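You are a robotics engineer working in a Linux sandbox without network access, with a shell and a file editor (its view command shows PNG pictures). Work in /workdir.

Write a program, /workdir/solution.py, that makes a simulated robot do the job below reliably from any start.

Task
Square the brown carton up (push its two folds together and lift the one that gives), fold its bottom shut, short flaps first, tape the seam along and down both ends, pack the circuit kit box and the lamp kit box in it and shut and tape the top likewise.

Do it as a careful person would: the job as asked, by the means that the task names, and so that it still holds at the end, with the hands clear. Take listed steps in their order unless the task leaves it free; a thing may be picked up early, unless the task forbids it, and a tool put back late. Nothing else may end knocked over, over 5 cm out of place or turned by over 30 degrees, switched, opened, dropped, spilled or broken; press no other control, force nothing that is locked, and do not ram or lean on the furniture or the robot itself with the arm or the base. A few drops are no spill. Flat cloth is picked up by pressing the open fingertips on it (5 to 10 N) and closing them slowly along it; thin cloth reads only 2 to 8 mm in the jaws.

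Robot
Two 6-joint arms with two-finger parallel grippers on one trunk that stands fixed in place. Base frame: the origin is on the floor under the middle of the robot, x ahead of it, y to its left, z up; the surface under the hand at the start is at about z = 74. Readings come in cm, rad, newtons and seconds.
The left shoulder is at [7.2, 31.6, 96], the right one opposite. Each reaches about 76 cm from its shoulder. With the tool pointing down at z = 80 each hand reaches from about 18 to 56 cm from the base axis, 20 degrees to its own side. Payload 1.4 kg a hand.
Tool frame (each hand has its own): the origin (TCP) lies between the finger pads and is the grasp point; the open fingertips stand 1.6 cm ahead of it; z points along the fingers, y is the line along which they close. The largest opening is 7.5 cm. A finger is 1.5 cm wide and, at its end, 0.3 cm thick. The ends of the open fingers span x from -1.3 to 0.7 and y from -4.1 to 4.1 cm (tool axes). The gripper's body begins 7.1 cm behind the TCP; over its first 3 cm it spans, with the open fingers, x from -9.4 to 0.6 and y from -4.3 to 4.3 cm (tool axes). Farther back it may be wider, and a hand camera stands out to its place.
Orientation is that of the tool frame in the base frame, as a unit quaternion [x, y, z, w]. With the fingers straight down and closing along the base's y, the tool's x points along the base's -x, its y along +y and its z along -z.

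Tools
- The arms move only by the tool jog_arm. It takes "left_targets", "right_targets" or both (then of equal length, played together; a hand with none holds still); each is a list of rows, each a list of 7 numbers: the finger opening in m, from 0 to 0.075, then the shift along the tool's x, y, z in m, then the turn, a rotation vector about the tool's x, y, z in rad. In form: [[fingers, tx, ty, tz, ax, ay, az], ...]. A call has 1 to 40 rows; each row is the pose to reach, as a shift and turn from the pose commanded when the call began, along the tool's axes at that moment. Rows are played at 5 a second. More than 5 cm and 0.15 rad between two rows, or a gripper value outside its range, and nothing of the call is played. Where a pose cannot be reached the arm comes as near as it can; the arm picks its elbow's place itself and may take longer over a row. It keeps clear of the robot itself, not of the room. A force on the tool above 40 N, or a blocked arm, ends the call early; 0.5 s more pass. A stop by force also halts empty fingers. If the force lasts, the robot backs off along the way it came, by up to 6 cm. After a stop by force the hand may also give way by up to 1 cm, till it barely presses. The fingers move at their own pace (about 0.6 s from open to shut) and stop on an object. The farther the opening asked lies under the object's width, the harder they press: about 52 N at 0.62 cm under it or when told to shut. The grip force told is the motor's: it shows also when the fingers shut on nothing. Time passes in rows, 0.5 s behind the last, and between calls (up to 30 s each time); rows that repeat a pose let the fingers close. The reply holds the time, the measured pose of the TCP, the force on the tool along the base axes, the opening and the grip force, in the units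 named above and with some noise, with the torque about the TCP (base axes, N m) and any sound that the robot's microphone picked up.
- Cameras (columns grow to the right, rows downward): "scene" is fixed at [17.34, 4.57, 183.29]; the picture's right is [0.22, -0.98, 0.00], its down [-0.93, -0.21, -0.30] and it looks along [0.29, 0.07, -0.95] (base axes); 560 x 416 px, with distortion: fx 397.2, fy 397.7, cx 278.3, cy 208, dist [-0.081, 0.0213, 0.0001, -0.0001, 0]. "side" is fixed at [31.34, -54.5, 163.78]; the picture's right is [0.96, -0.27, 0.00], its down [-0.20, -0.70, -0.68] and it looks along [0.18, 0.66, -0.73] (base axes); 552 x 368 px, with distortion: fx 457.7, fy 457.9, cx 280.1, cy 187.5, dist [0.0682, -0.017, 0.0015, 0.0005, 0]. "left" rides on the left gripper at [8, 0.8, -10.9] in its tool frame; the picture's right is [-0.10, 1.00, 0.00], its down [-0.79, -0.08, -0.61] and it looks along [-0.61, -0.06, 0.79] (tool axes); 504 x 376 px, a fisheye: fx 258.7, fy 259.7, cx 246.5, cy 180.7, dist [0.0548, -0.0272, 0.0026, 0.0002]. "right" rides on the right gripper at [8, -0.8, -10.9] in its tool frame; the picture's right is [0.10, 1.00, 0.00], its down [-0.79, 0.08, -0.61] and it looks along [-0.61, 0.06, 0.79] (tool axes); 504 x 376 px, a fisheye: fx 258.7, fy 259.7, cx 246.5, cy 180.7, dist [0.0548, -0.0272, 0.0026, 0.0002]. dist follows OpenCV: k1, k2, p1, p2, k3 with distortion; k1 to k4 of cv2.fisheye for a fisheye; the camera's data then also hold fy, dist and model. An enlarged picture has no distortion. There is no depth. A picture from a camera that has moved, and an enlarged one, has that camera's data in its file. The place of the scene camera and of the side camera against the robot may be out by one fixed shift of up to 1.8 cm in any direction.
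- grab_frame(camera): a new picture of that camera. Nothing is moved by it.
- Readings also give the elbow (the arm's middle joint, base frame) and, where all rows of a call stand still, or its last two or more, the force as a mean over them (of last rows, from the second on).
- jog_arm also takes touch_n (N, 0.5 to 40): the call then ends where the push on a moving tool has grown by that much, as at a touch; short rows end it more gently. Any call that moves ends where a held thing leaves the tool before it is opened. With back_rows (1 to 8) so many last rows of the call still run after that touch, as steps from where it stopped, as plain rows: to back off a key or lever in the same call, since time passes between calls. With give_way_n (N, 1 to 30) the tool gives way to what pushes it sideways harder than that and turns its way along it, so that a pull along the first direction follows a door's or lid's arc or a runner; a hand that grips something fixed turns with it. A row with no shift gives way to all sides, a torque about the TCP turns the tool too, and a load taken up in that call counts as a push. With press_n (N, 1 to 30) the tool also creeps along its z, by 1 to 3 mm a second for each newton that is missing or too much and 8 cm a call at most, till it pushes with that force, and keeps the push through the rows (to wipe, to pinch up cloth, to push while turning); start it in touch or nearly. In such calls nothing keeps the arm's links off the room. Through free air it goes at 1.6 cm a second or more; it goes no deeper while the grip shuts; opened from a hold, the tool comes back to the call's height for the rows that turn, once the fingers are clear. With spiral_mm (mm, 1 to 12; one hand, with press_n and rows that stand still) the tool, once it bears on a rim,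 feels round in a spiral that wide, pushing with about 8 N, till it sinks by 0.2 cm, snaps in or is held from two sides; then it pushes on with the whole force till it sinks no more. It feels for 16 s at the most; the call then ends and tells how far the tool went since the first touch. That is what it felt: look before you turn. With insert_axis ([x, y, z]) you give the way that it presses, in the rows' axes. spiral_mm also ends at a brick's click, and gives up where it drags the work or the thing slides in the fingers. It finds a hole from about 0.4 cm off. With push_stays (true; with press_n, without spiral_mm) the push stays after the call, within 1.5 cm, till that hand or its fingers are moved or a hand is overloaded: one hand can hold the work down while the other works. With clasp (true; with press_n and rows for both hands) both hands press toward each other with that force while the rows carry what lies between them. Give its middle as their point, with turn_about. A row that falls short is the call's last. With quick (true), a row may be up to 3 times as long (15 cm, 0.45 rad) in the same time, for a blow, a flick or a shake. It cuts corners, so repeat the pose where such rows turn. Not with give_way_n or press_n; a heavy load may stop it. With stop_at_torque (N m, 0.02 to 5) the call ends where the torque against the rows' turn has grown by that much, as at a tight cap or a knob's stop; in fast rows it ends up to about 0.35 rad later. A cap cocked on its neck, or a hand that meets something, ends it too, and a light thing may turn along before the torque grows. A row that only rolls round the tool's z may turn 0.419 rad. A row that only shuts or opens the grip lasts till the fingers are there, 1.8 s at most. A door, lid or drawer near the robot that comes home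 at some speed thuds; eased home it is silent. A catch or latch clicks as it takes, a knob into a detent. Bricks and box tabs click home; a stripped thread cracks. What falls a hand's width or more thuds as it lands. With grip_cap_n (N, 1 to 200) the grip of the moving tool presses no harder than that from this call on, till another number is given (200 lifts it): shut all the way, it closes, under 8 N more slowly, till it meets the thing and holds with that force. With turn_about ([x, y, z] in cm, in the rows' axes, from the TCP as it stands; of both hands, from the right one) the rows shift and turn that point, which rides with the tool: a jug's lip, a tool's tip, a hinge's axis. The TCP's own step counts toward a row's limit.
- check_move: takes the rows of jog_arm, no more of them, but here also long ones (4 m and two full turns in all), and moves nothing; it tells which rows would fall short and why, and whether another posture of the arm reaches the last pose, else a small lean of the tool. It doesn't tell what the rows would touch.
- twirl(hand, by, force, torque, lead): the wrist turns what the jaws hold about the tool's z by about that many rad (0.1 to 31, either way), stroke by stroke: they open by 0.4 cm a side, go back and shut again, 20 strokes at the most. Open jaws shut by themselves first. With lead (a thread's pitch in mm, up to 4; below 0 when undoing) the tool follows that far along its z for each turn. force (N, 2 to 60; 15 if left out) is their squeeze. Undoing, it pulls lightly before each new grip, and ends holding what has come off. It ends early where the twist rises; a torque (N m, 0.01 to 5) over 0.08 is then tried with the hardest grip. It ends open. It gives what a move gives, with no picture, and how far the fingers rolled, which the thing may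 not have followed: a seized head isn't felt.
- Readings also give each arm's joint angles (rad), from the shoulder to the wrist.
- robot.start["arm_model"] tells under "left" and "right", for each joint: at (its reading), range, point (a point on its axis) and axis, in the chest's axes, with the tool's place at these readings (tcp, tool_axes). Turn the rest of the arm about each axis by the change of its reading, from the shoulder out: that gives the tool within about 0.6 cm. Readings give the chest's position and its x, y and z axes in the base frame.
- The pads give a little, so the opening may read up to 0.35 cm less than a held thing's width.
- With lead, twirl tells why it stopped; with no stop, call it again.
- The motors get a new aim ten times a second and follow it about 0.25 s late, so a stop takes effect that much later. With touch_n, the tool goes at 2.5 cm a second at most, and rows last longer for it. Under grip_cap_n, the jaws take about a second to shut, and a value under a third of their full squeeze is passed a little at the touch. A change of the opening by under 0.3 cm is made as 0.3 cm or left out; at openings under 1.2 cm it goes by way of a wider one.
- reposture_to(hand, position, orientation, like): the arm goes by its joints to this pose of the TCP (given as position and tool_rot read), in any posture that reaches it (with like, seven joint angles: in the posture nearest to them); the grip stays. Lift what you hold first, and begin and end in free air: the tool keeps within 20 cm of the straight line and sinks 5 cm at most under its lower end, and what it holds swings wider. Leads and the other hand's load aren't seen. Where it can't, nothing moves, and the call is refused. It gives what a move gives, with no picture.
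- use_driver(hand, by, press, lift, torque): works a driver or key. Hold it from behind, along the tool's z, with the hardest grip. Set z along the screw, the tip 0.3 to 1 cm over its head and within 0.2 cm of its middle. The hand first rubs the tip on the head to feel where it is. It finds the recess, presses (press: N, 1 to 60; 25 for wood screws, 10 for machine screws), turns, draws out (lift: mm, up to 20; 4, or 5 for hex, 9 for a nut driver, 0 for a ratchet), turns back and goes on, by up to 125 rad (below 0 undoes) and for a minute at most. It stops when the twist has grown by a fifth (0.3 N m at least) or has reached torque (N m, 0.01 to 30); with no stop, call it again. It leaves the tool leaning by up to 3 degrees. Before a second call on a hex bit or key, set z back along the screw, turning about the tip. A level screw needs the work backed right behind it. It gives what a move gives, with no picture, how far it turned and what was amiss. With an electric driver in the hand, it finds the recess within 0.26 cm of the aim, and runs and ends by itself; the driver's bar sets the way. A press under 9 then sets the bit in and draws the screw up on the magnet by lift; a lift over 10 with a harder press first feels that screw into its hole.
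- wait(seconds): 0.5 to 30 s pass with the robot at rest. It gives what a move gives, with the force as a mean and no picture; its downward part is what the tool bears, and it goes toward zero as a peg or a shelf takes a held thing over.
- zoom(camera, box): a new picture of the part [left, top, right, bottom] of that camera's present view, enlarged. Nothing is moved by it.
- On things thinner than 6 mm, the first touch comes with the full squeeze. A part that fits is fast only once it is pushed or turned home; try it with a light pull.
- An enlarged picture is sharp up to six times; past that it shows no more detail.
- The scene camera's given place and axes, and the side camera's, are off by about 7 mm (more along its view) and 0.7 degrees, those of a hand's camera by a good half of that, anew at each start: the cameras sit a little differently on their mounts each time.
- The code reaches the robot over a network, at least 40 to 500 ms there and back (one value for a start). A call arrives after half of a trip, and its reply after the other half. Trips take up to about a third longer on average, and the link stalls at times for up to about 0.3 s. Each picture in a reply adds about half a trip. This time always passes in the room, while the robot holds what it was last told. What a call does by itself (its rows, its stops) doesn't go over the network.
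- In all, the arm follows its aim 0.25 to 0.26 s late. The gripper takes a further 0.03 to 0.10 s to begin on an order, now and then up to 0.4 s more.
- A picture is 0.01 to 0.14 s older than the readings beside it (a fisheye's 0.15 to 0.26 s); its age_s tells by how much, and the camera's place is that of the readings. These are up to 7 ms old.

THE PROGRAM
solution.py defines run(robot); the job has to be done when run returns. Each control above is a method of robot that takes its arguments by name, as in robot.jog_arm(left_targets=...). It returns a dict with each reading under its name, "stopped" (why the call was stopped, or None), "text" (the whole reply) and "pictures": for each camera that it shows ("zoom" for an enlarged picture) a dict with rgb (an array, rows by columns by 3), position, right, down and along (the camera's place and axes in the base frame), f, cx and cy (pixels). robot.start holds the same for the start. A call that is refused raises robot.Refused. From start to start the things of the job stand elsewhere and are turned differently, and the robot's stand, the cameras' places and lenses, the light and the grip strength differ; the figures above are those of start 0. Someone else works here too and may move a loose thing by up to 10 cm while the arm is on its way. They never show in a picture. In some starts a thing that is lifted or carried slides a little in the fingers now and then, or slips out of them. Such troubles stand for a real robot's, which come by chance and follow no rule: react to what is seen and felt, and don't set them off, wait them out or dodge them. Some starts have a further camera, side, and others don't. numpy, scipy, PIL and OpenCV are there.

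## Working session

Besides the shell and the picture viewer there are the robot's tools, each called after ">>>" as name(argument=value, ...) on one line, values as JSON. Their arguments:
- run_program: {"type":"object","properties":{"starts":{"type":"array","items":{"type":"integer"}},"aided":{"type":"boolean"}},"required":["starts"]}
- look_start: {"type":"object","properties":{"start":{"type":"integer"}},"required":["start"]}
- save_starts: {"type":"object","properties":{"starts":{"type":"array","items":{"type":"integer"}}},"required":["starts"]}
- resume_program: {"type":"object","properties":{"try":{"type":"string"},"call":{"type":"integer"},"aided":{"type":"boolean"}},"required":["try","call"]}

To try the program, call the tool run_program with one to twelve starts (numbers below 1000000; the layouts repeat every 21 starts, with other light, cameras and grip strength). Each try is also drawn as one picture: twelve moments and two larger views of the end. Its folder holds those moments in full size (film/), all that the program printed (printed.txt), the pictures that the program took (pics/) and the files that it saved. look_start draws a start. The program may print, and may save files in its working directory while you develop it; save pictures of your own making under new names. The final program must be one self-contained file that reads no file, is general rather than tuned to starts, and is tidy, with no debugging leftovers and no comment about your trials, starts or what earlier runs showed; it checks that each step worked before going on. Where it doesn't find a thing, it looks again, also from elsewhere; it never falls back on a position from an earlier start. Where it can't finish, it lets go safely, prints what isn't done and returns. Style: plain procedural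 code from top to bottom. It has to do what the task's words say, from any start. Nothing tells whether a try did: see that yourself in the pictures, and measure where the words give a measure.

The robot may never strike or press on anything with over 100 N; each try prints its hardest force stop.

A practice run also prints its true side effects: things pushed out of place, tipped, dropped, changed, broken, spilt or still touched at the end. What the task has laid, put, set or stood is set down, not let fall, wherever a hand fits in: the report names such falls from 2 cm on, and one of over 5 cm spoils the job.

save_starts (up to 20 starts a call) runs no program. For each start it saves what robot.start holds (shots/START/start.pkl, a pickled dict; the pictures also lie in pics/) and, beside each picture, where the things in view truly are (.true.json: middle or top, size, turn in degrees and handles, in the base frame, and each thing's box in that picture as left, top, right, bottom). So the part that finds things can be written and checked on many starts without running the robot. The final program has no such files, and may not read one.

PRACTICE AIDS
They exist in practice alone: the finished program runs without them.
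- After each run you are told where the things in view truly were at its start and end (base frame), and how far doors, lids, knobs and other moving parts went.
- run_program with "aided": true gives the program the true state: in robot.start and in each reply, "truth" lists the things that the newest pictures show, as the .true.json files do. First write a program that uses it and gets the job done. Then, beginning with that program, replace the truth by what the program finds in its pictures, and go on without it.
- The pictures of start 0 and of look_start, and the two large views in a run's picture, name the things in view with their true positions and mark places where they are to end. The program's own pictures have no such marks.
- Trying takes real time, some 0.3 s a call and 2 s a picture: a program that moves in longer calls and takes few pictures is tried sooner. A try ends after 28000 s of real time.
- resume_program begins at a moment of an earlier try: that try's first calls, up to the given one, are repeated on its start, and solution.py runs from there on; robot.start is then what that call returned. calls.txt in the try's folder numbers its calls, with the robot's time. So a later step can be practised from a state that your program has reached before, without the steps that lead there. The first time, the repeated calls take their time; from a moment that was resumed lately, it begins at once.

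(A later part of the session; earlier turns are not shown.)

>>> run_program(starts=[120,121,122,123,124,125,126,127,128,129,130,140], aided=false)

```text
start 120: the program ran to its end; ended at 884 s after 456 calls; force stops 0; side effects: none; picture: runs/118_start120/film.png
truly, at the start (base frame, cm): circuit kit box middle [54.5, 28.0, 77.2], turned 2.0 degrees; brown carton inside top [44.3, 8.9, 81.8], turned -94.0 degrees; lamp kit box middle [48.9, 42.4, 77.2], turned 40.0 degrees; brown carton back bottom flap middle [38.9, -5.8, 75.1], turned to 0.0 degrees (shut 90.0, open 0.0); brown carton right bottom flap middle [39.1, -9.3, 74.4], turned to -0.0 degrees (shut 90.0, open 0.0); brown carton front bottom flap middle [39.9, 9.2, 74.2], turned to 0.0 degrees (shut 90.0, open 0.0); brown carton left bottom flap middle [40.5, 12.7, 74.8], turned to 0.0 degrees (shut 90.0, open 0.0); brown carton back wall middle [47.8, -6.3, 75.1], turned to 178.0 degrees (shut 90.0, open 0.0); brown carton left wall middle [49.0, 12.1, 74.8], turned to 2.0 degrees (shut 90.0, open 0.0); brown carton back top flap middle [56.7, -6.9, 75.1], turned to 0.0 degrees (shut 90.0, open 0.0); brown carton front top flap middle [57.6, 8.1, 74.2], turned to 0.0 degrees (shut 90.0, open 0.0); brown carton left top flap middle [57.5, 11.6, 74.8], turned to 0.0 degrees (shut 90.0, open 0.0)
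truly, at the end (base frame, cm): brown carton middle [43.6, -3.8, 79.2], turned 8.0 degrees; circuit kit box middle [43.0, -9.3, 78.0], turned -172.0 degrees; brown carton inside top [44.6, -11.4, 74.8], turned 8.0 degrees; lamp kit box middle [43.9, -16.6, 78.0], turned -172.0 degrees; brown carton left top flap middle [37.4, -12.3, 83.9], turned to 90.0 degrees (shut 90.0, open 0.0); brown carton back wall middle [45.8, -19.0, 79.2], turned to 90.6 degrees (shut 90.0, open 0.0); brown carton left wall middle [33.6, -12.9, 79.2], turned to 89.4 degrees (shut 90.0, open 0.0); brown carton back top flap middle [45.3, -15.2, 84.3], turned to 90.1 degrees (shut 90.0, open 0.0); red tape gun middle [55.4, -29.4, 76.9], turned 11.0 degrees; brown carton left bottom flap middle [37.4, -12.3, 74.5], turned to 89.7 degrees (shut 90.0, open 0.0)
truly, parts that move: brown carton back bottom flap turns from 90 (shut) to 0 (open) degrees: 0 at the start, -2.4 to 90.3 on the way, 90 at the end; brown carton right bottom flap turns from 90 (shut) to 0 (open) degrees: -0 at the start, -0 to 123.2 on the way, 89.7 at the end; brown carton front bottom flap turns from 90 (shut) to 0 (open) degrees: 0 at the start, -1.9 to 90.3 on the way, 90 at the end; brown carton left bottom flap turns from 90 (shut) to 0 (open) degrees: 0 at the start, 0 to 125.2 on the way, 89.7 at the end; brown carton back wall turns from 90 (shut) to 0 (open) degrees: 178 at the start, 45 to 178 on the way, 90.6 at the end; brown carton left wall turns from 90 (shut) to 0 (open) degrees: 2 at the start, 2 to 135.1 on the way, 89.4 at the end; brown carton back top flap turns from 90 (shut) to 0 (open) degrees: 0 at the start, 0 to 90.3 on the way, 90.1 at the end; brown carton front top flap turns from 90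 (shut) to 0 (open) degrees: 0 at the start, -5.5 to 90.3 on the way, 90.3 at the end

start 121: the program ran to its end; ended at 1109 s after 499 calls; force stops 0; side effects: none; picture: runs/118_start121/film.png
truly, at the start (base frame, cm): brown carton middle [48.1, -17.2, 74.2], turned -117.0 degrees; circuit kit box middle [67.2, -8.7, 77.2], turned -42.0 degrees; brown carton inside top [44.1, -15.2, 81.8], turned -117.0 degrees; lamp kit box middle [73.8, 2.8, 77.2], turned 123.0 degrees; brown carton back bottom flap middle [33.3, -26.5, 75.1], turned to 0.0 degrees (shut 90.0, open 0.0); brown carton right bottom flap middle [32.1, -29.8, 74.4], turned to -0.0 degrees (shut 90.0, open 0.0); brown carton back wall middle [41.2, -30.5, 75.1], turned to 178.0 degrees (shut 90.0, open 0.0); brown carton front bottom flap middle [40.2, -13.1, 74.2], turned to 0.0 degrees (shut 90.0, open 0.0); brown carton left bottom flap middle [42.2, -10.2, 74.8], turned to 0.0 degrees (shut 90.0, open 0.0); brown carton back top flap middle [49.1, -34.6, 75.1], turned to 0.0 degrees (shut 90.0, open 0.0); brown carton left wall middle [49.7, -14.1, 74.8], turned to 2.0 degrees (shut 90.0, open 0.0); brown carton front top flap middle [56.0, -21.3, 74.2], turned to 0.0 degrees (shut 90.0, open 0.0); red tape gun middle [34.3, -50.8, 76.9], turned -15.0 degrees; brown carton left top flap middle [57.2, -18.0, 74.8], turned to 0.0 degrees (shut 90.0, open 0.0)
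truly, at the end (base frame, cm): brown carton middle [47.8, -12.4, 79.2], turned -2.0 degrees; circuit kit box middle [49.2, -17.4, 78.0], turned -3.0 degrees; brown carton inside top [47.5, -20.1, 74.8], turned -2.0 degrees; lamp kit box middle [48.5, -25.3, 78.0], turned -2.0 degrees; red tape gun middle [34.5, -51.4, 76.9], turned -15.0 degrees; brown carton left top flap middle [40.2, -19.9, 83.9], turned to 90.0 degrees (shut 90.0, open 0.0); brown carton left wall middle [36.4, -19.8, 79.2], turned to 89.9 degrees (shut 90.0, open 0.0); brown carton back top flap middle [47.4, -24.0, 84.3], turned to 90.0 degrees (shut 90.0, open 0.0); brown carton back wall middle [47.3, -27.8, 79.2], turned to 90.1 degrees (shut 90.0, open 0.0); brown carton left bottom flap middle [40.2, -19.9, 74.5], turned to 89.7 degrees (shut 90.0, open 0.0); brown carton back bottom flap middle [47.4, -24.0, 74.2], turned to 90.0 degrees (shut 90.0, open 0.0); brown carton front top flap middle [47.7, -16.2, 84.3], turned to 90.3 degrees (shut 90.0, open 0.0); scrap tray middle [9.5, -77.4, 75.5], turned -135.0 degrees; brown carton right top flap middle [54.9, -20.3, 83.9], turned to 90.0 degrees (shut 90.0, open 0.0)
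truly, parts that move: brown carton back bottom flap turns from 90 (shut) to 0 (open) degrees: 0 at the start, -1.6 to 90.3 on the way, 90 at the end; brown carton right bottom flap turns from 90 (shut) to 0 (open) degrees: -0 at the start, -0 to 120.3 on the way, 89.7 at the end; brown carton back wall turns from 90 (shut) to 0 (open) degrees: 178 at the start, 45 to 178 on the way, 90.1 at the end; brown carton front bottom flap turns from 90 (shut) to 0 (open) degrees: 0 at the start, -1.5 to 90.3 on the way, 90 at the end; brown carton left bottom flap turns from 90 (shut) to 0 (open) degrees: 0 at the start, 0 to 127.9 on the way, 89.7 at the end; brown carton back top flap turns from 90 (shut) to 0 (open) degrees: 0 at the start, -0.1 to 90.3 on the way, 90 at the end; brown carton left wall turns from 90 (shut) to 0 (open) degrees: 2 at the start, 2 to 135.1 on the way, 89.9 at the end; brown carton front top flap turns from 90 (shut) to 0 (open) degrees: 0 at the start, -2.2 to 90.3 on the way, 90.3 at the end

start 122: the program ran to its end; ended at 997 s after 442 calls; force stops 0; side effects: none; picture: runs/118_start122/film.png
truly, at the start (base frame, cm): brown carton middle [51.4, -2.8, 74.2], turned -110.0 degrees; circuit kit box middle [51.2, 17.5, 77.2], turned -10.0 degrees; brown carton inside top [47.2, -1.2, 81.8], turned -110.0 degrees; lamp kit box middle [61.5, 29.9, 77.2], turned 146.0 degrees; brown carton right bottom flap middle [37.0, -17.2, 74.4], turned to -0.0 degrees (shut 90.0, open 0.0); red tape gun middle [55.3, -38.7, 76.9], turned 15.0 degrees; brown carton right wall middle [45.0, -20.2, 74.4], turned to 2.0 degrees (shut 90.0, open 0.0); brown carton back bottom flap middle [37.9, -13.8, 75.1], turned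 to 0.0 degrees (shut 90.0, open 0.0); brown carton back wall middle [46.2, -16.9, 75.1], turned to 178.0 degrees (shut 90.0, open 0.0); brown carton back top flap middle [54.5, -19.9, 75.1], turned to 0.0 degrees (shut 90.0, open 0.0)
truly, at the end (base frame, cm): brown carton middle [47.9, -11.5, 79.2], turned -5.0 degrees; circuit kit box middle [45.9, -24.2, 78.0], turned 175.0 degrees; brown carton inside top [47.3, -19.2, 74.8], turned -5.0 degrees; lamp kit box middle [47.2, -17.1, 78.0], turned -1.0 degrees; brown carton left top flap middle [40.0, -18.6, 83.9], turned to 90.0 degrees (shut 90.0, open 0.0); brown carton back wall middle [46.8, -26.9, 79.2], turned to 90.8 degrees (shut 90.0, open 0.0); brown carton back top flap middle [47.1, -23.1, 84.3], turned to 90.1 degrees (shut 90.0, open 0.0); brown carton left wall middle [36.2, -18.3, 79.2], turned to 89.2 degrees (shut 90.0, open 0.0); brown carton left bottom flap middle [40.0, -18.6, 74.5], turned to 89.7 degrees (shut 90.0, open 0.0); brown carton back bottom flap middle [47.1, -23.1, 74.2], turned to 90.0 degrees (shut 90.0, open 0.0); red tape gun middle [56.1, -38.9, 76.9], turned 16.0 degrees; brown carton front top flap middle [47.6, -15.4, 84.3], turned to 90.3 degrees (shut 90.0, open 0.0); brown carton right top flap middle [54.7, -19.9, 83.9], turned to 90.0 degrees (shut 90.0, open 0.0)
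truly, parts that move: brown carton right bottom flap turns from 90 (shut) to 0 (open) degrees: -0 at the start, -0 to 119.5 on the way, 89.7 at the end; brown carton right wall turns from 90 (shut) to 0 (open) degrees: 2 at the start, 2 to 135.1 on the way, 89.2 at the end; brown carton back bottom flap turns from 90 (shut) to 0 (open) degrees: 0 at the start, -1.7 to 90.3 on the way, 90 at the end; brown carton back wall turns from 90 (shut) to 0 (open) degrees: 178 at the start, 45 to 178 on the way, 90.8 at the end; brown carton back top flap turns from 90 (shut) to 0 (open) degrees: 0 at the start, -0.1 to 90.3 on the way, 90.1 at the end; brown carton front bottom flap turns from 90 (shut) to 0 (open) degrees: 0 at the start, -2.1 to 90.3 on the way, 90 at the end; brown carton left bottom flap turns from 90 (shut) to 0 (open) degrees: 0 at the start, 0 to 126.3 on the way, 89.7 at the end; brown carton left wall turns from 90 (shut) to 0 (open) degrees: 2 at the start, 2 to 135.1 on the way, 89.2 at the end

start 123: the program ran to its end; ended at 937 s after 438 calls; force stops 0; side effects: none; picture: runs/118_start123/film.png
truly, at the start (base frame, cm): circuit kit box middle [41.7, 37.4, 77.2], turned -15.0 degrees; brown carton inside top [44.0, 19.7, 81.8], turned -124.0 degrees; lamp kit box middle [47.3, 52.9, 77.2], turned -13.0 degrees; brown carton right bottom flap middle [30.4, 6.5, 74.4], turned to -0.0 degrees (shut 90.0, open 0.0); brown carton back bottom flap middle [32.0, 9.7, 75.1], turned to 0.0 degrees (shut 90.0, open 0.0); brown carton back wall middle [39.4, 4.7, 75.1], turned to 178.0 degrees (shut 90.0, open 0.0); brown carton back top flap middle [46.8, -0.2, 75.1], turned to 0.0 degrees (shut 90.0, open 0.0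); brown carton front bottom flap middle [40.3, 22.1, 74.2], turned to 0.0 degrees (shut 90.0, open 0.0); brown carton left bottom flap middle [42.6, 24.8, 74.8], turned to 0.0 degrees (shut 90.0, open 0.0); brown carton left wall middle [49.7, 20.1, 74.8], turned to 2.0 degrees (shut 90.0, open 0.0); brown carton front top flap middle [55.1, 12.3, 74.2], turned to 0.0 degrees (shut 90.0, open 0.0); red tape gun middle [53.3, -19.6, 76.9], turned 31.0 degrees; brown carton left top flap middle [56.7, 15.4, 74.8], turned to 0.0 degrees (shut 90.0, open 0.0)
truly, at the end (base frame, cm): brown carton middle [37.5, 2.1, 79.2], turned 21.0 degrees; circuit kit box middle [41.1, -10.2, 78.0], turned -159.0 degrees; brown carton inside top [40.3, -5.0, 74.8], turned 21.0 degrees; lamp kit box middle [38.8, -3.3, 78.0], turned -153.0 degrees; scrap tray middle [51.5, -58.0, 75.5], turned -90.0 degrees; buzzer middle [51.5, -77.0, 89.2], turned -90.0 degrees; red tier middle [51.5, -77.0, 86.6], turned -90.0 degrees; brown carton left top flap middle [33.6, -7.6, 83.9], turned to 90.0 degrees (shut 90.0, open 0.0); amber tier middle [51.5, -77.0, 83.0], turned -90.0 degrees; brown carton left wall middle [30.0, -9.1, 79.2], turned to 88.9 degrees (shut 90.0, open 0.0); brown carton back wall middle [43.4, -12.1, 79.2], turned to 91.1 degrees (shut 90.0, open 0.0); green tier middle [51.5, -77.0, 79.4], turned -90.0 degrees; brown carton back top flap middle [42.0, -8.5, 84.3], turned to 90.1 degrees (shut 90.0, open 0.0)
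truly, parts that move: brown carton right bottom flap turns from 90 (shut) to 0 (open) degrees: -0 at the start, -0 to 121.5 on the way, 89.7 at the end; brown carton back bottom flap turns from 90 (shut) to 0 (open) degrees: 0 at the start, -2.3 to 90.3 on the way, 90 at the end; brown carton back wall turns from 90 (shut) to 0 (open) degrees: 178 at the start, 45 to 178 on the way, 91.1 at the end; brown carton back top flap turns from 90 (shut) to 0 (open) degrees: 0 at the start, -0.5 to 90.3 on the way, 90.1 at the end; brown carton front bottom flap turns from 90 (shut) to 0 (open) degrees: 0 at the start, -0.1 to 90.3 on the way, 90 at the end; brown carton left bottom flap turns from 90 (shut) to 0 (open) degrees: 0 at the start, 0 to 123.6 on the way, 89.7 at the end; brown carton left wall turns from 90 (shut) to 0 (open) degrees: 2 at the start, 2 to 135 on the way, 88.9 at the end; brown carton front top flap turns from 90 (shut) to 0 (open) degrees: 0 at the start, -1.6 to 90.3 on the way, 90.3 at the end

start 124: the program ran to its end; ended at 960 s after 431 calls; force stops 0; side effects: none; picture: runs/118_start124/film.png
truly, at the start (base frame, cm): brown carton middle [49.9, -0.8, 74.2], turned -91.0 degrees; circuit kit box middle [52.8, 17.5, 77.2], turned -11.0 degrees; brown carton inside top [45.4, -0.8, 81.8], turned -91.0 degrees; lamp kit box middle [46.7, 32.1, 77.2], turned -36.0 degrees; brown carton right bottom flap middle [41.2, -19.2, 74.4], turned to -0.0 degrees (shut 90.0, open 0.0); brown carton back bottom flap middle [40.9, -15.7, 75.1], turned to 0.0 degrees (shut 90.0, open 0.0); red tape gun middle [57.6, -34.8, 76.9], turned 24.0 degrees; brown carton back wall middle [49.8, -15.8, 75.1], turned to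 178.0 degrees (shut 90.0, open 0.0)
truly, at the end (base frame, cm): brown carton middle [40.3, -1.7, 79.2], turned 16.0 degrees; circuit kit box middle [41.4, -7.1, 78.0], turned -161.0 degrees; brown carton inside top [42.5, -9.1, 74.8], turned 16.0 degrees; lamp kit box middle [43.0, -14.2, 78.0], turned -164.0 degrees; brown carton left top flap middle [35.5, -11.1, 83.9], turned to 90.0 degrees (shut 90.0, open 0.0); brown carton left wall middle [31.9, -12.2, 79.2], turned to 88.8 degrees (shut 90.0, open 0.0); brown carton back wall middle [44.9, -16.4, 79.2], turned to 91.2 degrees (shut 90.0, open 0.0); brown carton back top flap middle [43.8, -12.7, 84.3], turned to 90.0 degrees (shut 90.0, open 0.0); red tape gun middle [58.5, -35.2, 76.9], turned 25.0 degrees
truly, parts that move: brown carton right bottom flap turns from 90 (shut) to 0 (open) degrees: -0 at the start, -0.1 to 122.5 on the way, 89.7 at the end; brown carton back bottom flap turns from 90 (shut) to 0 (open) degrees: 0 at the start, -1.7 to 90.3 on the way, 90 at the end; brown carton back wall turns from 90 (shut) to 0 (open) degrees: 178 at the start, 45 to 178 on the way, 91.2 at the end; brown carton front bottom flap turns from 90 (shut) to 0 (open) degrees: 0 at the start, -0.3 to 90.3 on the way, 90 at the end; brown carton left bottom flap turns from 90 (shut) to 0 (open) degrees: 0 at the start, 0 to 125.2 on the way, 89.7 at the end; brown carton back top flap turns from 90 (shut) to 0 (open) degrees: 0 at the start, 0 to 90.3 on the way, 90 at the end; brown carton left wall turns from 90 (shut) to 0 (open) degrees: 2 at the start, 2 to 135.1 on the way, 88.8 at the end; brown carton front top flap turns from 90 (shut) to 0 (open) degrees: 0 at the start, -3.3 to 90.3 on the way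, 90.3 at the end

start 125: the program ran to its end; ended at 1242 s after 593 calls; force stops 0; side effects: none; picture: runs/118_start125/film.png
truly, at the start (base frame, cm): brown carton middle [51.6, 8.7, 74.2], turned -99.0 degrees; circuit kit box middle [59.6, 29.6, 77.2], turned 12.0 degrees; brown carton inside top [47.1, 9.4, 81.8], turned -99.0 degrees; lamp kit box middle [44.2, 47.2, 77.2], turned -92.0 degrees; brown carton back bottom flap middle [40.5, -4.7, 75.1], turned to 0.0 degrees (shut 90.0, open 0.0); brown carton right bottom flap middle [40.3, -8.3, 74.4], turned to -0.0 degrees (shut 90.0, open 0.0); brown carton front bottom flap middle [42.8, 10.1, 74.2], turned to 0.0 degrees (shut 90.0, open 0.0); brown carton back wall middle [49.3, -6.1, 75.1], turned to 178.0 degrees (shut 90.0, open 0.0); brown carton left bottom flap middle [43.7, 13.5, 74.8], turned to 0.0 degrees (shut 90.0, open 0.0); brown carton left wall middle [52.1, 12.2, 74.8], turned to 2.0 degrees (shut 90.0, open 0.0); brown carton back top flap middle [58.0, -7.4, 75.1], turned to 0.0 degrees (shut 90.0, open 0.0); brown carton front top flap middle [60.3, 7.4, 74.2], turned to 0.0 degrees (shut 90.0, open 0.0); brown carton left top flap middle [60.5, 10.9, 74.8], turned to 0.0 degrees (shut 90.0, open 0.0); red tape gun middle [56.6, -28.1, 76.9], turned 25.0 degrees
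truly, at the end (base frame, cm): brown carton middle [44.1, -4.8, 79.2], turned 8.0 degrees; circuit kit box middle [44.2, -10.4, 78.0], turned -168.0 degrees; brown carton inside top [45.3, -12.4, 74.8], turned 8.0 degrees; lamp kit box middle [45.3, -17.5, 78.0], turned 9.0 degrees; brown carton left top flap middle [38.1, -13.4, 83.9], turned to 90.0 degrees (shut 90.0, open 0.0); brown carton left wall middle [34.3, -14.0, 79.2], turned to 88.9 degrees (shut 90.0, open 0.0); brown carton back wall middle [46.6, -19.9, 79.2], turned to 91.1 degrees (shut 90.0, open 0.0); brown carton back top flap middle [46.1, -16.2, 84.3], turned to 90.1 degrees (shut 90.0, open 0.0); brown carton left bottom flap middle [38.1, -13.4, 74.5], turned to 89.7 degrees (shut 90.0, open 0.0)
truly, parts that move: brown carton back bottom flap turns from 90 (shut) to 0 (open) degrees: 0 at the start, -1.7 to 90.3 on the way, 90 at the end; brown carton right bottom flap turns from 90 (shut) to 0 (open) degrees: -0 at the start, -0.1 to 123.3 on the way, 89.7 at the end; brown carton front bottom flap turns from 90 (shut) to 0 (open) degrees: 0 at the start, -0.9 to 90.3 on the way, 90 at the end; brown carton back wall turns from 90 (shut) to 0 (open) degrees: 178 at the start, 45 to 178 on the way, 91.1 at the end; brown carton left bottom flap turns from 90 (shut) to 0 (open) degrees: 0 at the start, 0 to 123.2 on the way, 89.7 at the end; brown carton left wall turns from 90 (shut) to 0 (open) degrees: 2 at the start, 2 to 135.1 on the way, 88.9 at the end; brown carton back top flap turns from 90 (shut) to 0 (open) degrees: 0 at the start, -0.3 to 90.3 on the way, 90.1 at the end; brown carton front top flap turns from 90 (shut) to 0 (open) degrees: 0 at the start, -3.4 to 90.3 on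 the way, 90.3 at the end

start 126: the program ran to its end; ended at 931 s after 442 calls; force stops 0; side effects: none; picture: runs/118_start126/film.png
truly, at the start (base frame, cm): brown carton middle [44.5, 9.4, 74.2], turned -85.0 degrees; circuit kit box middle [64.4, 25.7, 77.2], turned -12.0 degrees; brown carton inside top [40.0, 9.0, 81.8], turned -85.0 degrees; lamp kit box middle [55.4, 38.9, 77.2], turned -149.0 degrees; brown carton left bottom flap middle [35.7, 12.1, 74.8], turned to 0.0 degrees (shut 90.0, open 0.0); brown carton left wall middle [44.1, 12.9, 74.8], turned to 2.0 degrees (shut 90.0, open 0.0); red tape gun middle [53.9, -28.1, 76.9], turned 21.0 degrees; brown carton front bottom flap middle [35.6, 8.6, 74.2], turned to 0.0 degrees (shut 90.0, open 0.0); brown carton right bottom flap middle [37.8, -9.8, 74.4], turned to -0.0 degrees (shut 90.0, open 0.0); brown carton left top flap middle [52.6, 13.7, 74.8], turned to 0.0 degrees (shut 90.0, open 0.0); brown carton back bottom flap middle [37.0, -6.3, 75.1], turned to 0.0 degrees (shut 90.0, open 0.0); brown carton front top flap middle [53.3, 10.3, 74.2], turned to 0.0 degrees (shut 90.0, open 0.0); brown carton back wall middle [45.9, -5.5, 75.1], turned to 178.0 degrees (shut 90.0, open 0.0)
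truly, at the end (base frame, cm): brown carton middle [43.6, -5.1, 79.2], turned 7.0 degrees; circuit kit box middle [43.1, -10.8, 78.0], turned -170.0 degrees; brown carton inside top [44.5, -12.7, 74.8], turned 7.0 degrees; lamp kit box middle [43.8, -17.9, 78.0], turned 7.0 degrees; brown carton left top flap middle [37.3, -13.6, 83.9], turned to 90.0 degrees (shut 90.0, open 0.0); brown carton back wall middle [45.5, -20.4, 79.2], turned to 90.3 degrees (shut 90.0, open 0.0); brown carton back top flap middle [45.1, -16.6, 84.3], turned to 90.1 degrees (shut 90.0, open 0.0); brown carton left wall middle [33.5, -14.0, 79.2], turned to 89.7 degrees (shut 90.0, open 0.0); brown carton left bottom flap middle [37.3, -13.6, 74.5], turned to 89.7 degrees (shut 90.0, open 0.0); red tape gun middle [55.2, -27.7, 76.9], turned 20.0 degrees; brown carton back bottom flap middle [45.1, -16.6, 74.2], turned to 90.0 degrees (shut 90.0, open 0.0)
truly, parts that move: brown carton left bottom flap turns from 90 (shut) to 0 (open) degrees: 0 at the start, 0 to 126.8 on the way, 89.7 at the end; brown carton left wall turns from 90 (shut) to 0 (open) degrees: 2 at the start, 2 to 135.1 on the way, 89.7 at the end; brown carton front bottom flap turns from 90 (shut) to 0 (open) degrees: 0 at the start, 0 to 90.3 on the way, 90 at the end; brown carton right bottom flap turns from 90 (shut) to 0 (open) degrees: -0 at the start, -0.1 to 124.1 on the way, 89.7 at the end; brown carton left top flap turns from 90 (shut) to 0 (open) degrees: 0 at the start, 0 to 104.7 on the way, 90 at the end; brown carton back bottom flap turns from 90 (shut) to 0 (open) degrees: 0 at the start, -1.7 to 90.3 on the way, 90 at the end; brown carton front top flap turns from 90 (shut) to 0 (open) degrees: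 0 at the start, -2.6 to 90.3 on the way, 90.3 at the end; brown carton back wall turns from 90 (shut) to 0 (open) degrees: 178 at the start, 45 to 178 on the way, 90.3 at the end

start 127: the program ran to its end; ended at 956 s after 432 calls; force stops 0; side effects: none; picture: runs/118_start127/film.png
truly, at the start (base frame, cm): brown carton middle [49.8, -10.2, 74.2], turned -59.0 degrees; circuit kit box middle [51.1, 13.4, 77.2], turned 169.0 degrees; brown carton inside top [45.9, -12.5, 81.8], turned -59.0 degrees; lamp kit box middle [48.2, 24.9, 77.2], turned 20.0 degrees; brown carton left bottom flap middle [40.7, -11.6, 74.8], turned to 0.0 degrees (shut 90.0, open 0.0); brown carton front bottom flap middle [42.2, -14.8, 74.2], turned to 0.0 degrees (shut 90.0, open 0.0); brown carton left wall middle [47.9, -7.2, 74.8], turned to 2.0 degrees (shut 90.0, open 0.0); brown carton back bottom flap middle [49.9, -27.6, 75.1], turned to 0.0 degrees (shut 90.0, open 0.0); brown carton left top flap middle [55.2, -2.8, 74.8], turned to 0.0 degrees (shut 90.0, open 0.0); brown carton back wall middle [57.5, -23.0, 75.1], turned to 178.0 degrees (shut 90.0, open 0.0); brown carton front top flap middle [57.3, -5.6, 74.2], turned to 0.0 degrees (shut 90.0, open 0.0); brown carton back top flap middle [65.1, -18.4, 75.1], turned to 0.0 degrees (shut 90.0, open 0.0)
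truly, at the end (base frame, cm): brown carton middle [45.9, -11.4, 79.2], turned -2.0 degrees; circuit kit box middle [44.9, -16.2, 78.0], turned 0.0 degrees; brown carton inside top [45.6, -19.1, 74.8], turned -2.0 degrees; lamp kit box middle [44.7, -24.1, 78.0], turned 178.0 degrees; brown carton left top flap middle [38.4, -18.8, 83.9], turned to 90.0 degrees (shut 90.0, open 0.0); brown carton back wall middle [45.7, -26.8, 79.2], turned to 91.1 degrees (shut 90.0, open 0.0); brown carton back top flap middle [45.8, -22.9, 84.3], turned to 90.1 degrees (shut 90.0, open 0.0); brown carton left wall middle [34.6, -18.7, 79.2], turned to 88.9 degrees (shut 90.0, open 0.0); brown carton left bottom flap middle [38.4, -18.8, 74.5], turned to 89.7 degrees (shut 90.0, open 0.0); brown carton back bottom flap middle [45.8, -22.9, 74.2], turned to 90.0 degrees (shut 90.0, open 0.0); brown carton front top flap middle [45.8, -15.2, 84.3], turned to 90.3 degrees (shut 90.0, open 0.0); brown carton right top flap middle [53.1, -19.4, 83.9], turned to 90.0 degrees (shut 90.0, open 0.0); red tape gun middle [59.1, -46.3, 76.9], turned 9.0 degrees
truly, parts that move: brown carton left bottom flap turns from 90 (shut) to 0 (open) degrees: 0 at the start, 0 to 123.3 on the way, 89.7 at the end; brown carton front bottom flap turns from 90 (shut) to 0 (open) degrees: 0 at the start, -0.2 to 90.3 on the way, 90 at the end; brown carton left wall turns from 90 (shut) to 0 (open) degrees: 2 at the start, 2 to 135.1 on the way, 88.9 at the end; brown carton back bottom flap turns from 90 (shut) to 0 (open) degrees: 0 at the start, -1.7 to 90.3 on the way, 90 at the end; brown carton left top flap turns from 90 (shut) to 0 (open) degrees: 0 at the start, 0 to 104.1 on the way, 90 at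 the end; brown carton back wall turns from 90 (shut) to 0 (open) degrees: 178 at the start, 45 to 178 on the way, 91.1 at the end; brown carton front top flap turns from 90 (shut) to 0 (open) degrees: 0 at the start, -3.8 to 90.3 on the way, 90.3 at the end; brown carton back top flap turns from 90 (shut) to 0 (open) degrees: 0 at the start, -0.3 to 90.3 on the way, 90.1 at the end

start 128: the program ran to its end; ended at 944 s after 411 calls; force stops 0; side effects: none; picture: runs/118_start128/film.png
truly, at the start (base frame, cm): brown carton middle [48.0, 4.7, 74.2], turned -104.0 degrees; circuit kit box middle [49.1, 32.3, 77.2], turned 18.0 degrees; brown carton inside top [43.6, 5.8, 81.8], turned -104.0 degrees; lamp kit box middle [45.8, 46.6, 77.2], turned -130.0 degrees; red tape gun middle [54.0, -29.7, 76.9], turned 16.0 degrees; brown carton right bottom flap middle [35.2, -11.1, 74.4], turned to -0.0 degrees (shut 90.0, open 0.0); brown carton right wall middle [43.4, -13.2, 74.4], turned to 2.0 degrees (shut 90.0, open 0.0); brown carton back bottom flap middle [35.7, -7.6, 75.1], turned to 0.0 degrees (shut 90.0, open 0.0); brown carton back wall middle [44.3, -9.8, 75.1], turned to 178.0 degrees (shut 90.0, open 0.0); brown carton back top flap middle [52.9, -12.0, 75.1], turned to 0.0 degrees (shut 90.0, open 0.0); scrap tray middle [56.5, -63.0, 75.5], turned -90.0 degrees
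truly, at the end (base frame, cm): brown carton middle [41.2, -2.9, 79.2], turned 11.0 degrees; circuit kit box middle [42.3, -15.6, 78.0], turned -170.0 degrees; brown carton inside top [42.6, -10.4, 74.8], turned 11.0 degrees; lamp kit box middle [41.7, -8.0, 78.0], turned 11.0 degrees; brown carton left top flap middle [35.5, -11.7, 83.9], turned to 90.0 degrees (shut 90.0, open 0.0); brown carton left wall middle [31.7, -12.5, 79.2], turned to 88.9 degrees (shut 90.0, open 0.0); brown carton back wall middle [44.3, -17.9, 79.2], turned to 91.1 degrees (shut 90.0, open 0.0); brown carton back top flap middle [43.6, -14.2, 84.3], turned to 90.1 degrees (shut 90.0, open 0.0); scrap tray middle [56.5, -63.0, 75.5], turned -90.0 degrees
truly, parts that move: brown carton right bottom flap turns from 90 (shut) to 0 (open) degrees: -0 at the start, -0 to 121.2 on the way, 89.7 at the end; brown carton right wall turns from 90 (shut) to 0 (open) degrees: 2 at the start, 2 to 135.1 on the way, 88.9 at the end; brown carton back bottom flap turns from 90 (shut) to 0 (open) degrees: 0 at the start, -1.7 to 90.3 on the way, 90 at the end; brown carton back wall turns from 90 (shut) to 0 (open) degrees: 178 at the start, 45 to 178 on the way, 91.1 at the end; brown carton back top flap turns from 90 (shut) to 0 (open) degrees: 0 at the start, -0.3 to 90.3 on the way, 90.1 at the end; brown carton front bottom flap turns from 90 (shut) to 0 (open) degrees: 0 at the start, 0 to 90.3 on the way, 90 at the end; brown carton left bottom flap turns from 90 (shut) to 0 (open) degrees: 0 at the start, 0 to 126.5 on the way, 89.7 at the end; brown carton left wall turns from 90 (shut) to 0 (open) degrees: 2 at the start, 2 to 135.1 on the way, 88.9 at the end

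start 129: the program ran to its end; ended at 1060 s after 475 calls; force stops 0; side effects: none; picture: runs/118_start129/film.png
truly, at the start (base frame, cm): brown carton middle [47.0, 9.5, 74.2], turned -90.0 degrees; circuit kit box middle [49.5, 28.0, 77.2], turned 2.0 degrees; brown carton inside top [42.5, 9.5, 81.8], turned -90.0 degrees; lamp kit box middle [50.0, 35.8, 77.2], turned 173.0 degrees; brown carton back bottom flap middle [38.1, -5.5, 75.1], turned to 0.0 degrees (shut 90.0, open 0.0); brown carton front bottom flap middle [38.1, 9.5, 74.2], turned to 0.0 degrees (shut 90.0, open 0.0); brown carton back wall middle [47.0, -5.5, 75.1], turned to 178.0 degrees (shut 90.0, open 0.0); brown carton left bottom flap middle [38.5, 13.0, 74.8], turned to 0.0 degrees (shut 90.0, open 0.0); brown carton right wall middle [47.0, -9.0, 74.4], turned to 2.0 degrees (shut 90.0, open 0.0); brown carton left wall middle [47.0, 13.0, 74.8], turned to 2.0 degrees (shut 90.0, open 0.0); brown carton back top flap middle [55.9, -5.5, 75.1], turned to 0.0 degrees (shut 90.0, open 0.0); brown carton front top flap middle [55.9, 9.5, 74.2], turned to 0.0 degrees (shut 90.0, open 0.0); brown carton left top flap middle [55.5, 13.0, 74.8], turned to 0.0 degrees (shut 90.0, open 0.0); red tape gun middle [50.4, -29.6, 76.9], turned 10.0 degrees
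truly, at the end (base frame, cm): brown carton middle [41.6, -3.7, 79.2], turned 13.0 degrees; circuit kit box middle [43.9, -16.3, 78.0], turned -167.0 degrees; brown carton inside top [43.3, -11.1, 74.8], turned 13.0 degrees; lamp kit box middle [42.7, -8.7, 78.0], turned 16.0 degrees; brown carton left top flap middle [36.4, -12.7, 83.9], turned to 90.0 degrees (shut 90.0, open 0.0); brown carton left wall middle [32.7, -13.7, 79.2], turned to 88.3 degrees (shut 90.0, open 0.0); red tape gun middle [50.8, -29.8, 76.9], turned 10.0 degrees; brown carton back wall middle [45.5, -18.5, 79.2], turned to 91.7 degrees (shut 90.0, open 0.0); brown carton back top flap middle [44.6, -14.8, 84.3], turned to 90.0 degrees (shut 90.0, open 0.0); scrap tray middle [56.5, -63.0, 75.5], turned -90.0 degrees; brown carton left bottom flap middle [36.4, -12.7, 74.5], turned to 89.7 degrees (shut 90.0, open 0.0)
truly, parts that move: brown carton back bottom flap turns from 90 (shut) to 0 (open) degrees: 0 at the start, -1.6 to 90.3 on the way, 90 at the end; brown carton front bottom flap turns from 90 (shut) to 0 (open) degrees: 0 at the start, 0 to 90.3 on the way, 90 at the end; brown carton back wall turns from 90 (shut) to 0 (open) degrees: 178 at the start, 45 to 178 on the way, 91.7 at the end; brown carton left bottom flap turns from 90 (shut) to 0 (open) degrees: 0 at the start, 0 to 124.7 on the way, 89.7 at the end; brown carton right wall turns from 90 (shut) to 0 (open) degrees: 2 at the start, 2 to 135.1 on the way, 88.3 at the end; brown carton left wall turns from 90 (shut) to 0 (open) degrees: 2 at the start, 2 to 135.1 on the way, 88.3 at the end; brown carton back top flap turns from 90 (shut) to 0 (open) degrees: 0 at the start, -0.2 to 90.3 on the way, 90 at the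 end; brown carton front top flap turns from 90 (shut) to 0 (open) degrees: 0 at the start, -4.4 to 90.3 on the way, 90.3 at the end

start 130: the program ran to its end; ended at 967 s after 448 calls; force stops 0; side effects: none; picture: runs/118_start130/film.png
truly, at the start (base frame, cm): circuit kit box middle [52.8, 20.5, 77.2], turned -151.0 degrees; brown carton inside top [46.8, 0.9, 81.8], turned -116.0 degrees; lamp kit box middle [56.5, 34.1, 77.2], turned 31.0 degrees; red tape gun middle [49.3, -39.7, 76.9], turned 13.0 degrees; brown carton right wall middle [42.6, -17.7, 74.4], turned to 2.0 degrees (shut 90.0, open 0.0); brown carton right bottom flap middle [35.0, -14.0, 74.4], turned to -0.0 degrees (shut 90.0, open 0.0); brown carton right top flap middle [50.2, -21.5, 74.4], turned to -0.0 degrees (shut 90.0, open 0.0); brown carton back wall middle [44.2, -14.6, 75.1], turned to 178.0 degrees (shut 90.0, open 0.0); brown carton back bottom flap middle [36.2, -10.6, 75.1], turned to 0.0 degrees (shut 90.0, open 0.0); brown carton back top flap middle [52.1, -18.5, 75.1], turned to 0.0 degrees (shut 90.0, open 0.0)
truly, at the end (base frame, cm): brown carton middle [46.2, -10.9, 79.2], turned -5.0 degrees; circuit kit box middle [44.0, -23.6, 78.0], turned -5.0 degrees; brown carton inside top [45.5, -18.6, 74.8], turned -5.0 degrees; lamp kit box middle [45.3, -16.3, 78.0], turned 180.0 degrees; brown carton back wall middle [45.1, -26.3, 79.2], turned to 91.2 degrees (shut 90.0, open 0.0); brown carton back top flap middle [45.4, -22.5, 84.3], turned to 90.1 degrees (shut 90.0, open 0.0); brown carton left top flap middle [38.3, -17.8, 83.9], turned to 90.0 degrees (shut 90.0, open 0.0); brown carton left wall middle [34.5,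 -17.6, 79.2], turned to 88.8 degrees (shut 90.0, open 0.0); red tape gun middle [50.6, -39.6, 76.9], turned 14.0 degrees; brown carton left bottom flap middle [38.3, -17.8, 74.5], turned to 89.7 degrees (shut 90.0, open 0.0); brown carton back bottom flap middle [45.4, -22.5, 74.2], turned to 90.0 degrees (shut 90.0, open 0.0); brown carton front top flap middle [45.8, -14.7, 84.3], turned to 90.3 degrees (shut 90.0, open 0.0); brown carton right top flap middle [53.0, -19.4, 83.9], turned to 90.0 degrees (shut 90.0, open 0.0)
truly, parts that move: brown carton right wall turns from 90 (shut) to 0 (open) degrees: 2 at the start, 2 to 135.1 on the way, 88.8 at the end; brown carton right bottom flap turns from 90 (shut) to 0 (open) degrees: -0 at the start, -0 to 123.5 on the way, 89.7 at the end; brown carton right top flap turns from 90 (shut) to 0 (open) degrees: -0 at the start, -1.5 to 107.7 on the way, 90 at the end; brown carton back wall turns from 90 (shut) to 0 (open) degrees: 178 at the start, 45 to 178 on the way, 91.2 at the end; brown carton back bottom flap turns from 90 (shut) to 0 (open) degrees: 0 at the start, -1.7 to 90.3 on the way, 90 at the end; brown carton back top flap turns from 90 (shut) to 0 (open) degrees: 0 at the start, -0.5 to 90.3 on the way, 90.1 at the end; brown carton front bottom flap turns from 90 (shut) to 0 (open) degrees: 0 at the start, -0.2 to 90.3 on the way, 90 at the end; brown carton left bottom flap turns from 90 (shut) to 0 (open) degrees: 0 at the start, 0 to 124.1 on the way, 89.7 at the end

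start 140: the program ran to its end; ended at 1053 s after 479 calls; force stops 0; side effects: none; picture: runs/118_start140/film.png
truly, at the start (base frame, cm): brown carton middle [53.0, -17.0, 74.2], turned -114.0 degrees; circuit kit box middle [65.9, 0.2, 77.2], turned -42.0 degrees; brown carton inside top [48.9, -15.2, 81.8], turned -114.0 degrees; lamp kit box middle [78.3, 13.1, 77.2], turned -180.0 degrees; brown carton back bottom flap middle [38.8, -27.2, 75.1], turned to 0.0 degrees (shut 90.0, open 0.0); brown carton right bottom flap middle [37.7, -30.6, 74.4], turned to -0.0 degrees (shut 90.0, open 0.0); brown carton front bottom flap middle [44.8, -13.5, 74.2], turned to 0.0 degrees (shut 90.0, open 0.0); brown carton left bottom flap middle [46.6, -10.4, 74.8], turned to 0.0 degrees (shut 90.0, open 0.0); brown carton back wall middle [46.9, -30.8, 75.1], turned to 178.0 degrees (shut 90.0, open 0.0); brown carton left wall middle [54.4, -13.8, 74.8], turned to 2.0 degrees (shut 90.0, open 0.0); brown carton back top flap middle [55.1, -34.3, 75.1], turned to 0.0 degrees (shut 90.0, open 0.0); brown carton front top flap middle [61.1, -20.6, 74.2], turned to 0.0 degrees (shut 90.0, open 0.0); brown carton left top flap middle [62.2, -17.3, 74.8], turned to 0.0 degrees (shut 90.0, open 0.0); red tape gun middle [36.8, -47.4, 76.9], turned -24.0 degrees
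truly, at the end (base frame, cm): brown carton middle [46.7, -10.6, 79.2], turned -1.0 degrees; circuit kit box middle [47.6, -15.3, 78.0], turned -4.0 degrees; brown carton inside top [46.5, -18.3, 74.8], turned -1.0 degrees; lamp kit box middle [48.0, -23.5, 78.0], turned 179.0 degrees; red tape gun middle [37.3, -47.9, 76.9], turned -24.0 degrees; scrap tray middle [9.5, -70.4, 75.5], turned -135.0 degrees; brown carton left top flap middle [39.2, -18.1, 83.9], turned to 90.0 degrees (shut 90.0, open 0.0); brown carton back wall middle [46.4, -26.0, 79.2], turned to 90.5 degrees (shut 90.0, open 0.0); brown carton back top flap middle [46.5, -22.2, 84.3], turned to 90.1 degrees (shut 90.0, open 0.0); brown carton left wall middle [35.4, -18.1, 79.2], turned to 89.5 degrees (shut 90.0, open 0.0); brown carton left bottom flap middle [39.2, -18.1, 74.5], turned to 89.7 degrees (shut 90.0, open 0.0); brown carton back bottom flap middle [46.5, -22.2, 74.2], turned to 90.0 degrees (shut 90.0, open 0.0); brown carton front top flap middle [46.6, -14.5, 84.3], turned to 90.3 degrees (shut 90.0, open 0.0); brown carton right top flap middle [53.9, -18.5, 83.9], turned to 90.0 degrees (shut 90.0, open 0.0)
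truly, parts that move: brown carton back bottom flap turns from 90 (shut) to 0 (open) degrees: 0 at the start, -1.7 to 90.3 on the way, 90 at the end; brown carton right bottom flap turns from 90 (shut) to 0 (open) degrees: -0 at the start, -0 to 119.6 on the way, 89.7 at the end; brown carton front bottom flap turns from 90 (shut) to 0 (open) degrees: 0 at the start, -1.5 to 90.3 on the way, 90 at the end; brown carton left bottom flap turns from 90 (shut) to 0 (open) degrees: 0 at the start, 0 to 126.5 on the way, 89.7 at the end; brown carton back wall turns from 90 (shut) to 0 (open) degrees: 178 at the start, 45 to 178 on the way, 90.5 at the end; brown carton left wall turns from 90 (shut) to 0 (open) degrees: 2 at the start, 2 to 135.1 on the way, 89.5 at the end; brown carton back top flap turns from 90 (shut) to 0 (open) degrees: 0 at the start, -0.2 to 90.3 on the way, 90.1 at the end; brown carton front top flap turns from 90 (shut) to 0 (open) degrees: 0 at the start, -2 to 90.3 on the way, 90.3 at the end
```

```bash
cd /workdir; for s in 120 121 122 123 124 125 126 127 128 129 130 140; do echo "$s: printed=[$(cat runs/118_start$s/printed.txt | tr '\n' ' ')] $(awk '{print $4}' runs/118_start$s/calls.txt | sort | uniq -c | tr '\n' ' ' | tr -s ' ')"; done; cat strips_seen.py; python3 strips_seen.py 118 /tmp/a.jpg 120 121 122 123 124 125; python3 strips_seen.py 118 /tmp/b.jpg 126 127 128 129 130 140
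```

```text
120: printed=[]  52 grab_frame 295 jog_arm 4 wait 105 zoom 
121: printed=[]  54 grab_frame 336 jog_arm 4 wait 105 zoom 
122: printed=[]  52 grab_frame 300 jog_arm 4 wait 86 zoom 
123: printed=[]  51 grab_frame 301 jog_arm 4 wait 82 zoom 
124: printed=[]  52 grab_frame 293 jog_arm 4 wait 82 zoom 
125: printed=[]  69 grab_frame 405 jog_arm 1 reposture_to 4 wait 114 zoom 
126: printed=[]  51 grab_frame 302 jog_arm 4 wait 85 zoom 
127: printed=[]  51 grab_frame 293 jog_arm 1 reposture_to 4 wait 83 zoom 
128: printed=[]  50 grab_frame 278 jog_arm 4 wait 79 zoom 
129: printed=[]  68 grab_frame 304 jog_arm 4 wait 99 zoom 
130: printed=[]  51 grab_frame 307 jog_arm 4 wait 86 zoom 
140: printed=[]  53 grab_frame 326 jog_arm 4 wait 96 zoom 
import sys,glob,json,numpy as np
from PIL import Image,ImageDraw
run=sys.argv[1]; starts=sys.argv[3:]; out=sys.argv[2]
rows=[]
for s in starts:
    d=f'runs/{run}_start{s}'
    fs=sorted(glob.glob(d+'/pics/*.png'),key=lambda f:int(f.split('/')[-1].split('_')[0]))
    ims=[]
    for i,f in enumerate(fs):
        if f.endswith('left.png') and i>50 and fs[i-1].endswith('zoom.png') and fs[i-2].endswith('zoom.png'):
            j=json.load(open(f[:-4]+'.json'))
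            if j['position'][2]<103 and abs(j['along'][2])<0.75 and any(g.endswith('right.png') for g in fs[i-8:i]):
                a=Image.open(fs[i-1]).convert('RGB'); a=a.crop((90,50,470,370)).resize((356,300),Image.LANCZOS)
                b=Image.open(f).convert('RGB'); b=b.crop((60,20,440,340)).resize((356,300),Image.LANCZOS)
                for im,g in ((a,fs[i-1]),(b,f)):
                    im=im.point(lambda v:min(255,int(v*1.35))); dr=ImageDraw.Draw(im); dr.rectangle([0,0,150,13],fill=0); dr.text((2,1),f"{s} {g.split('/')[-1]}",fill=(255,255,0)); ims.append(im)
    print(s,len(ims)//2); rows.append(ims)
n=max(map(len,rows)); M=Image.new('RGB',(356*n,300*len(rows)))
for r,ims in enumerate(rows):
    for c,im in enumerate(ims): M.paste(im,(356*c,300*r))
M.save(out,quality=88)
120 2
121 2
122 2
123 2
124 2
125 2
126 2
127 2
128 2
129 3
130 2
140 2
```

View /tmp/a.jpg

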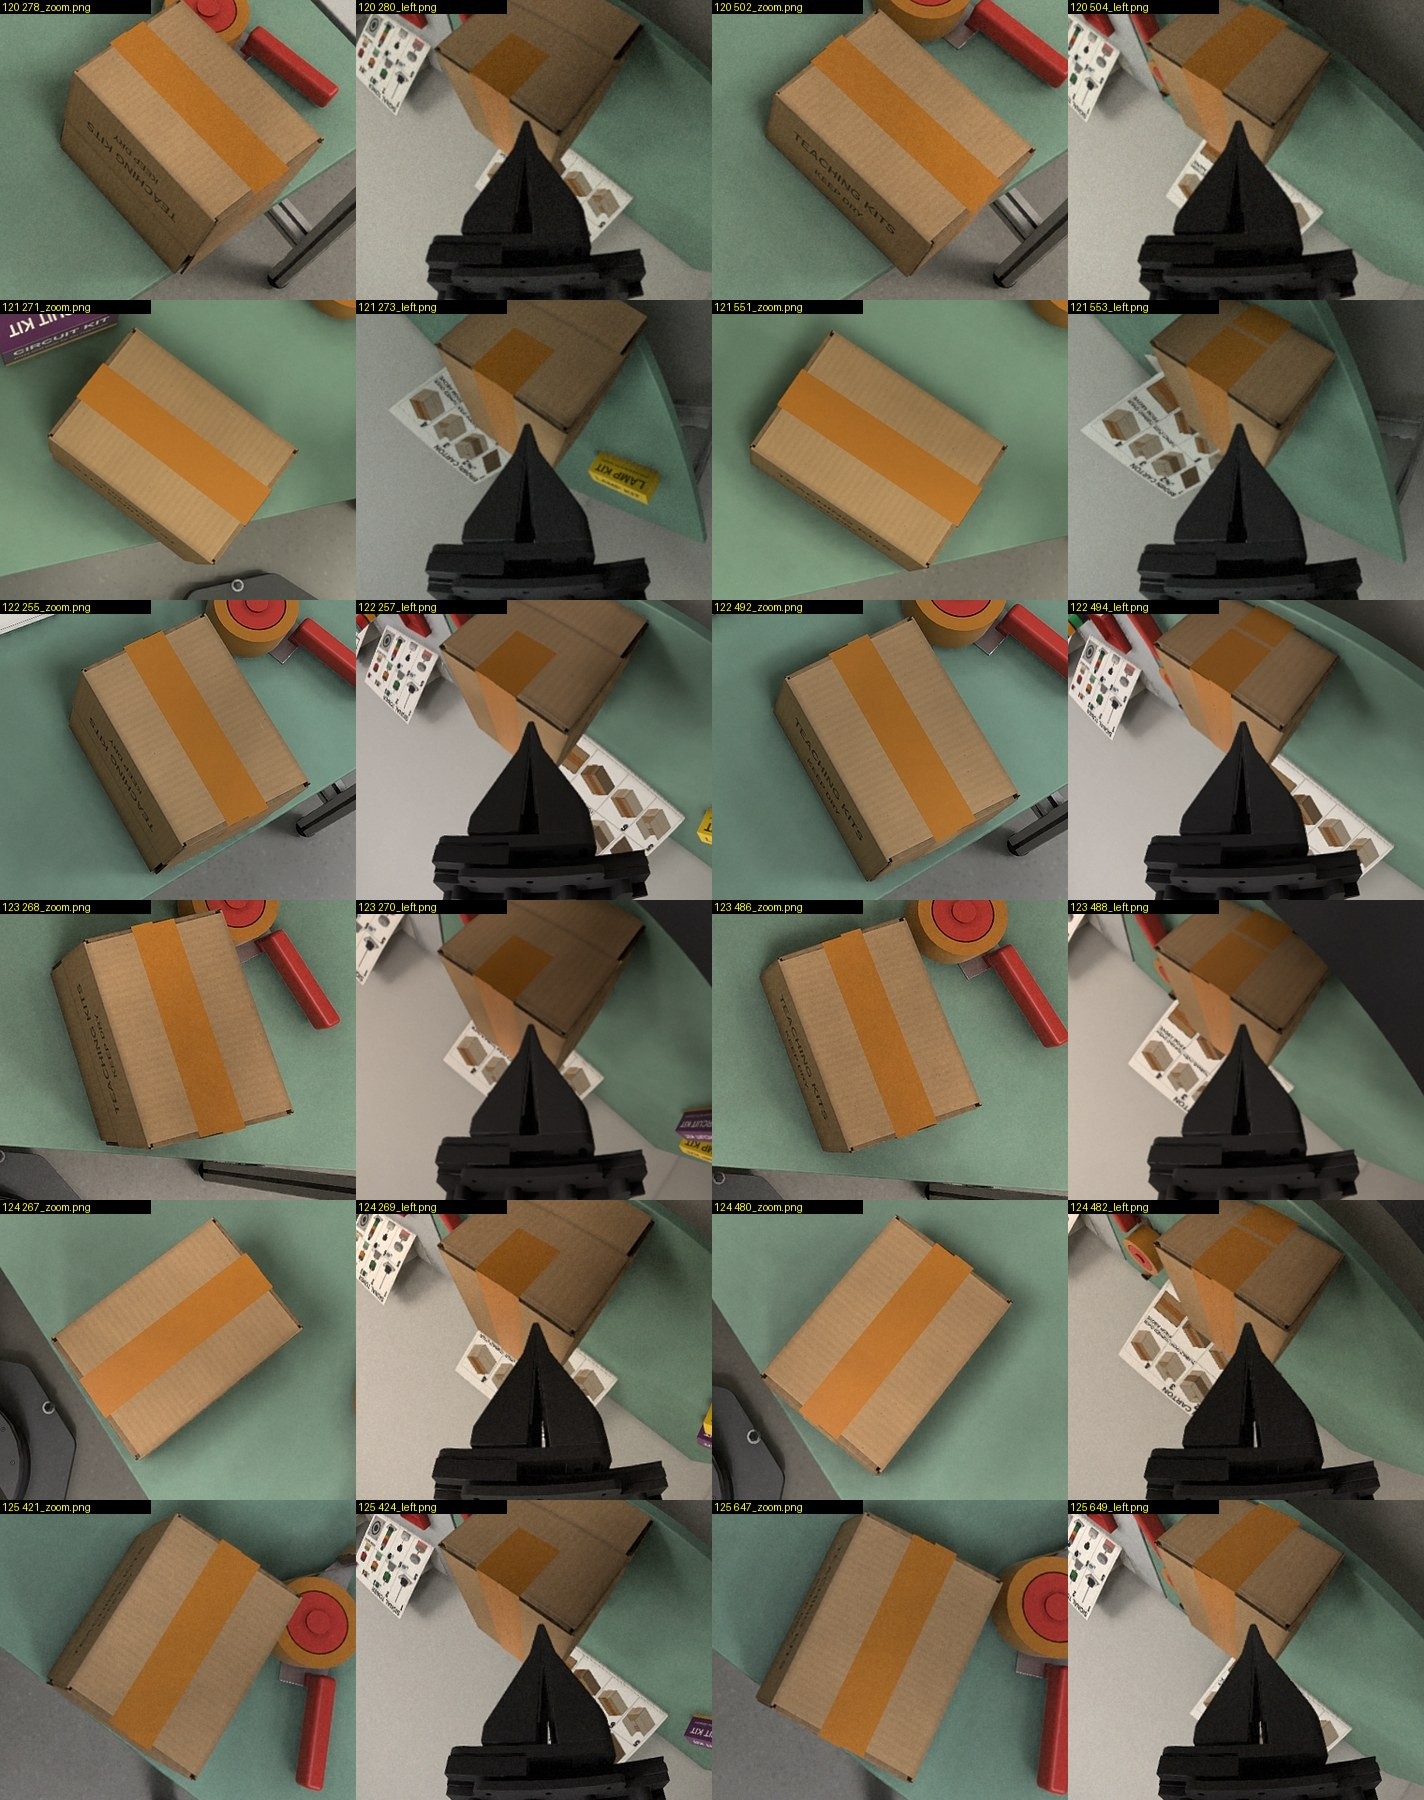

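View /tmp/b.jpg

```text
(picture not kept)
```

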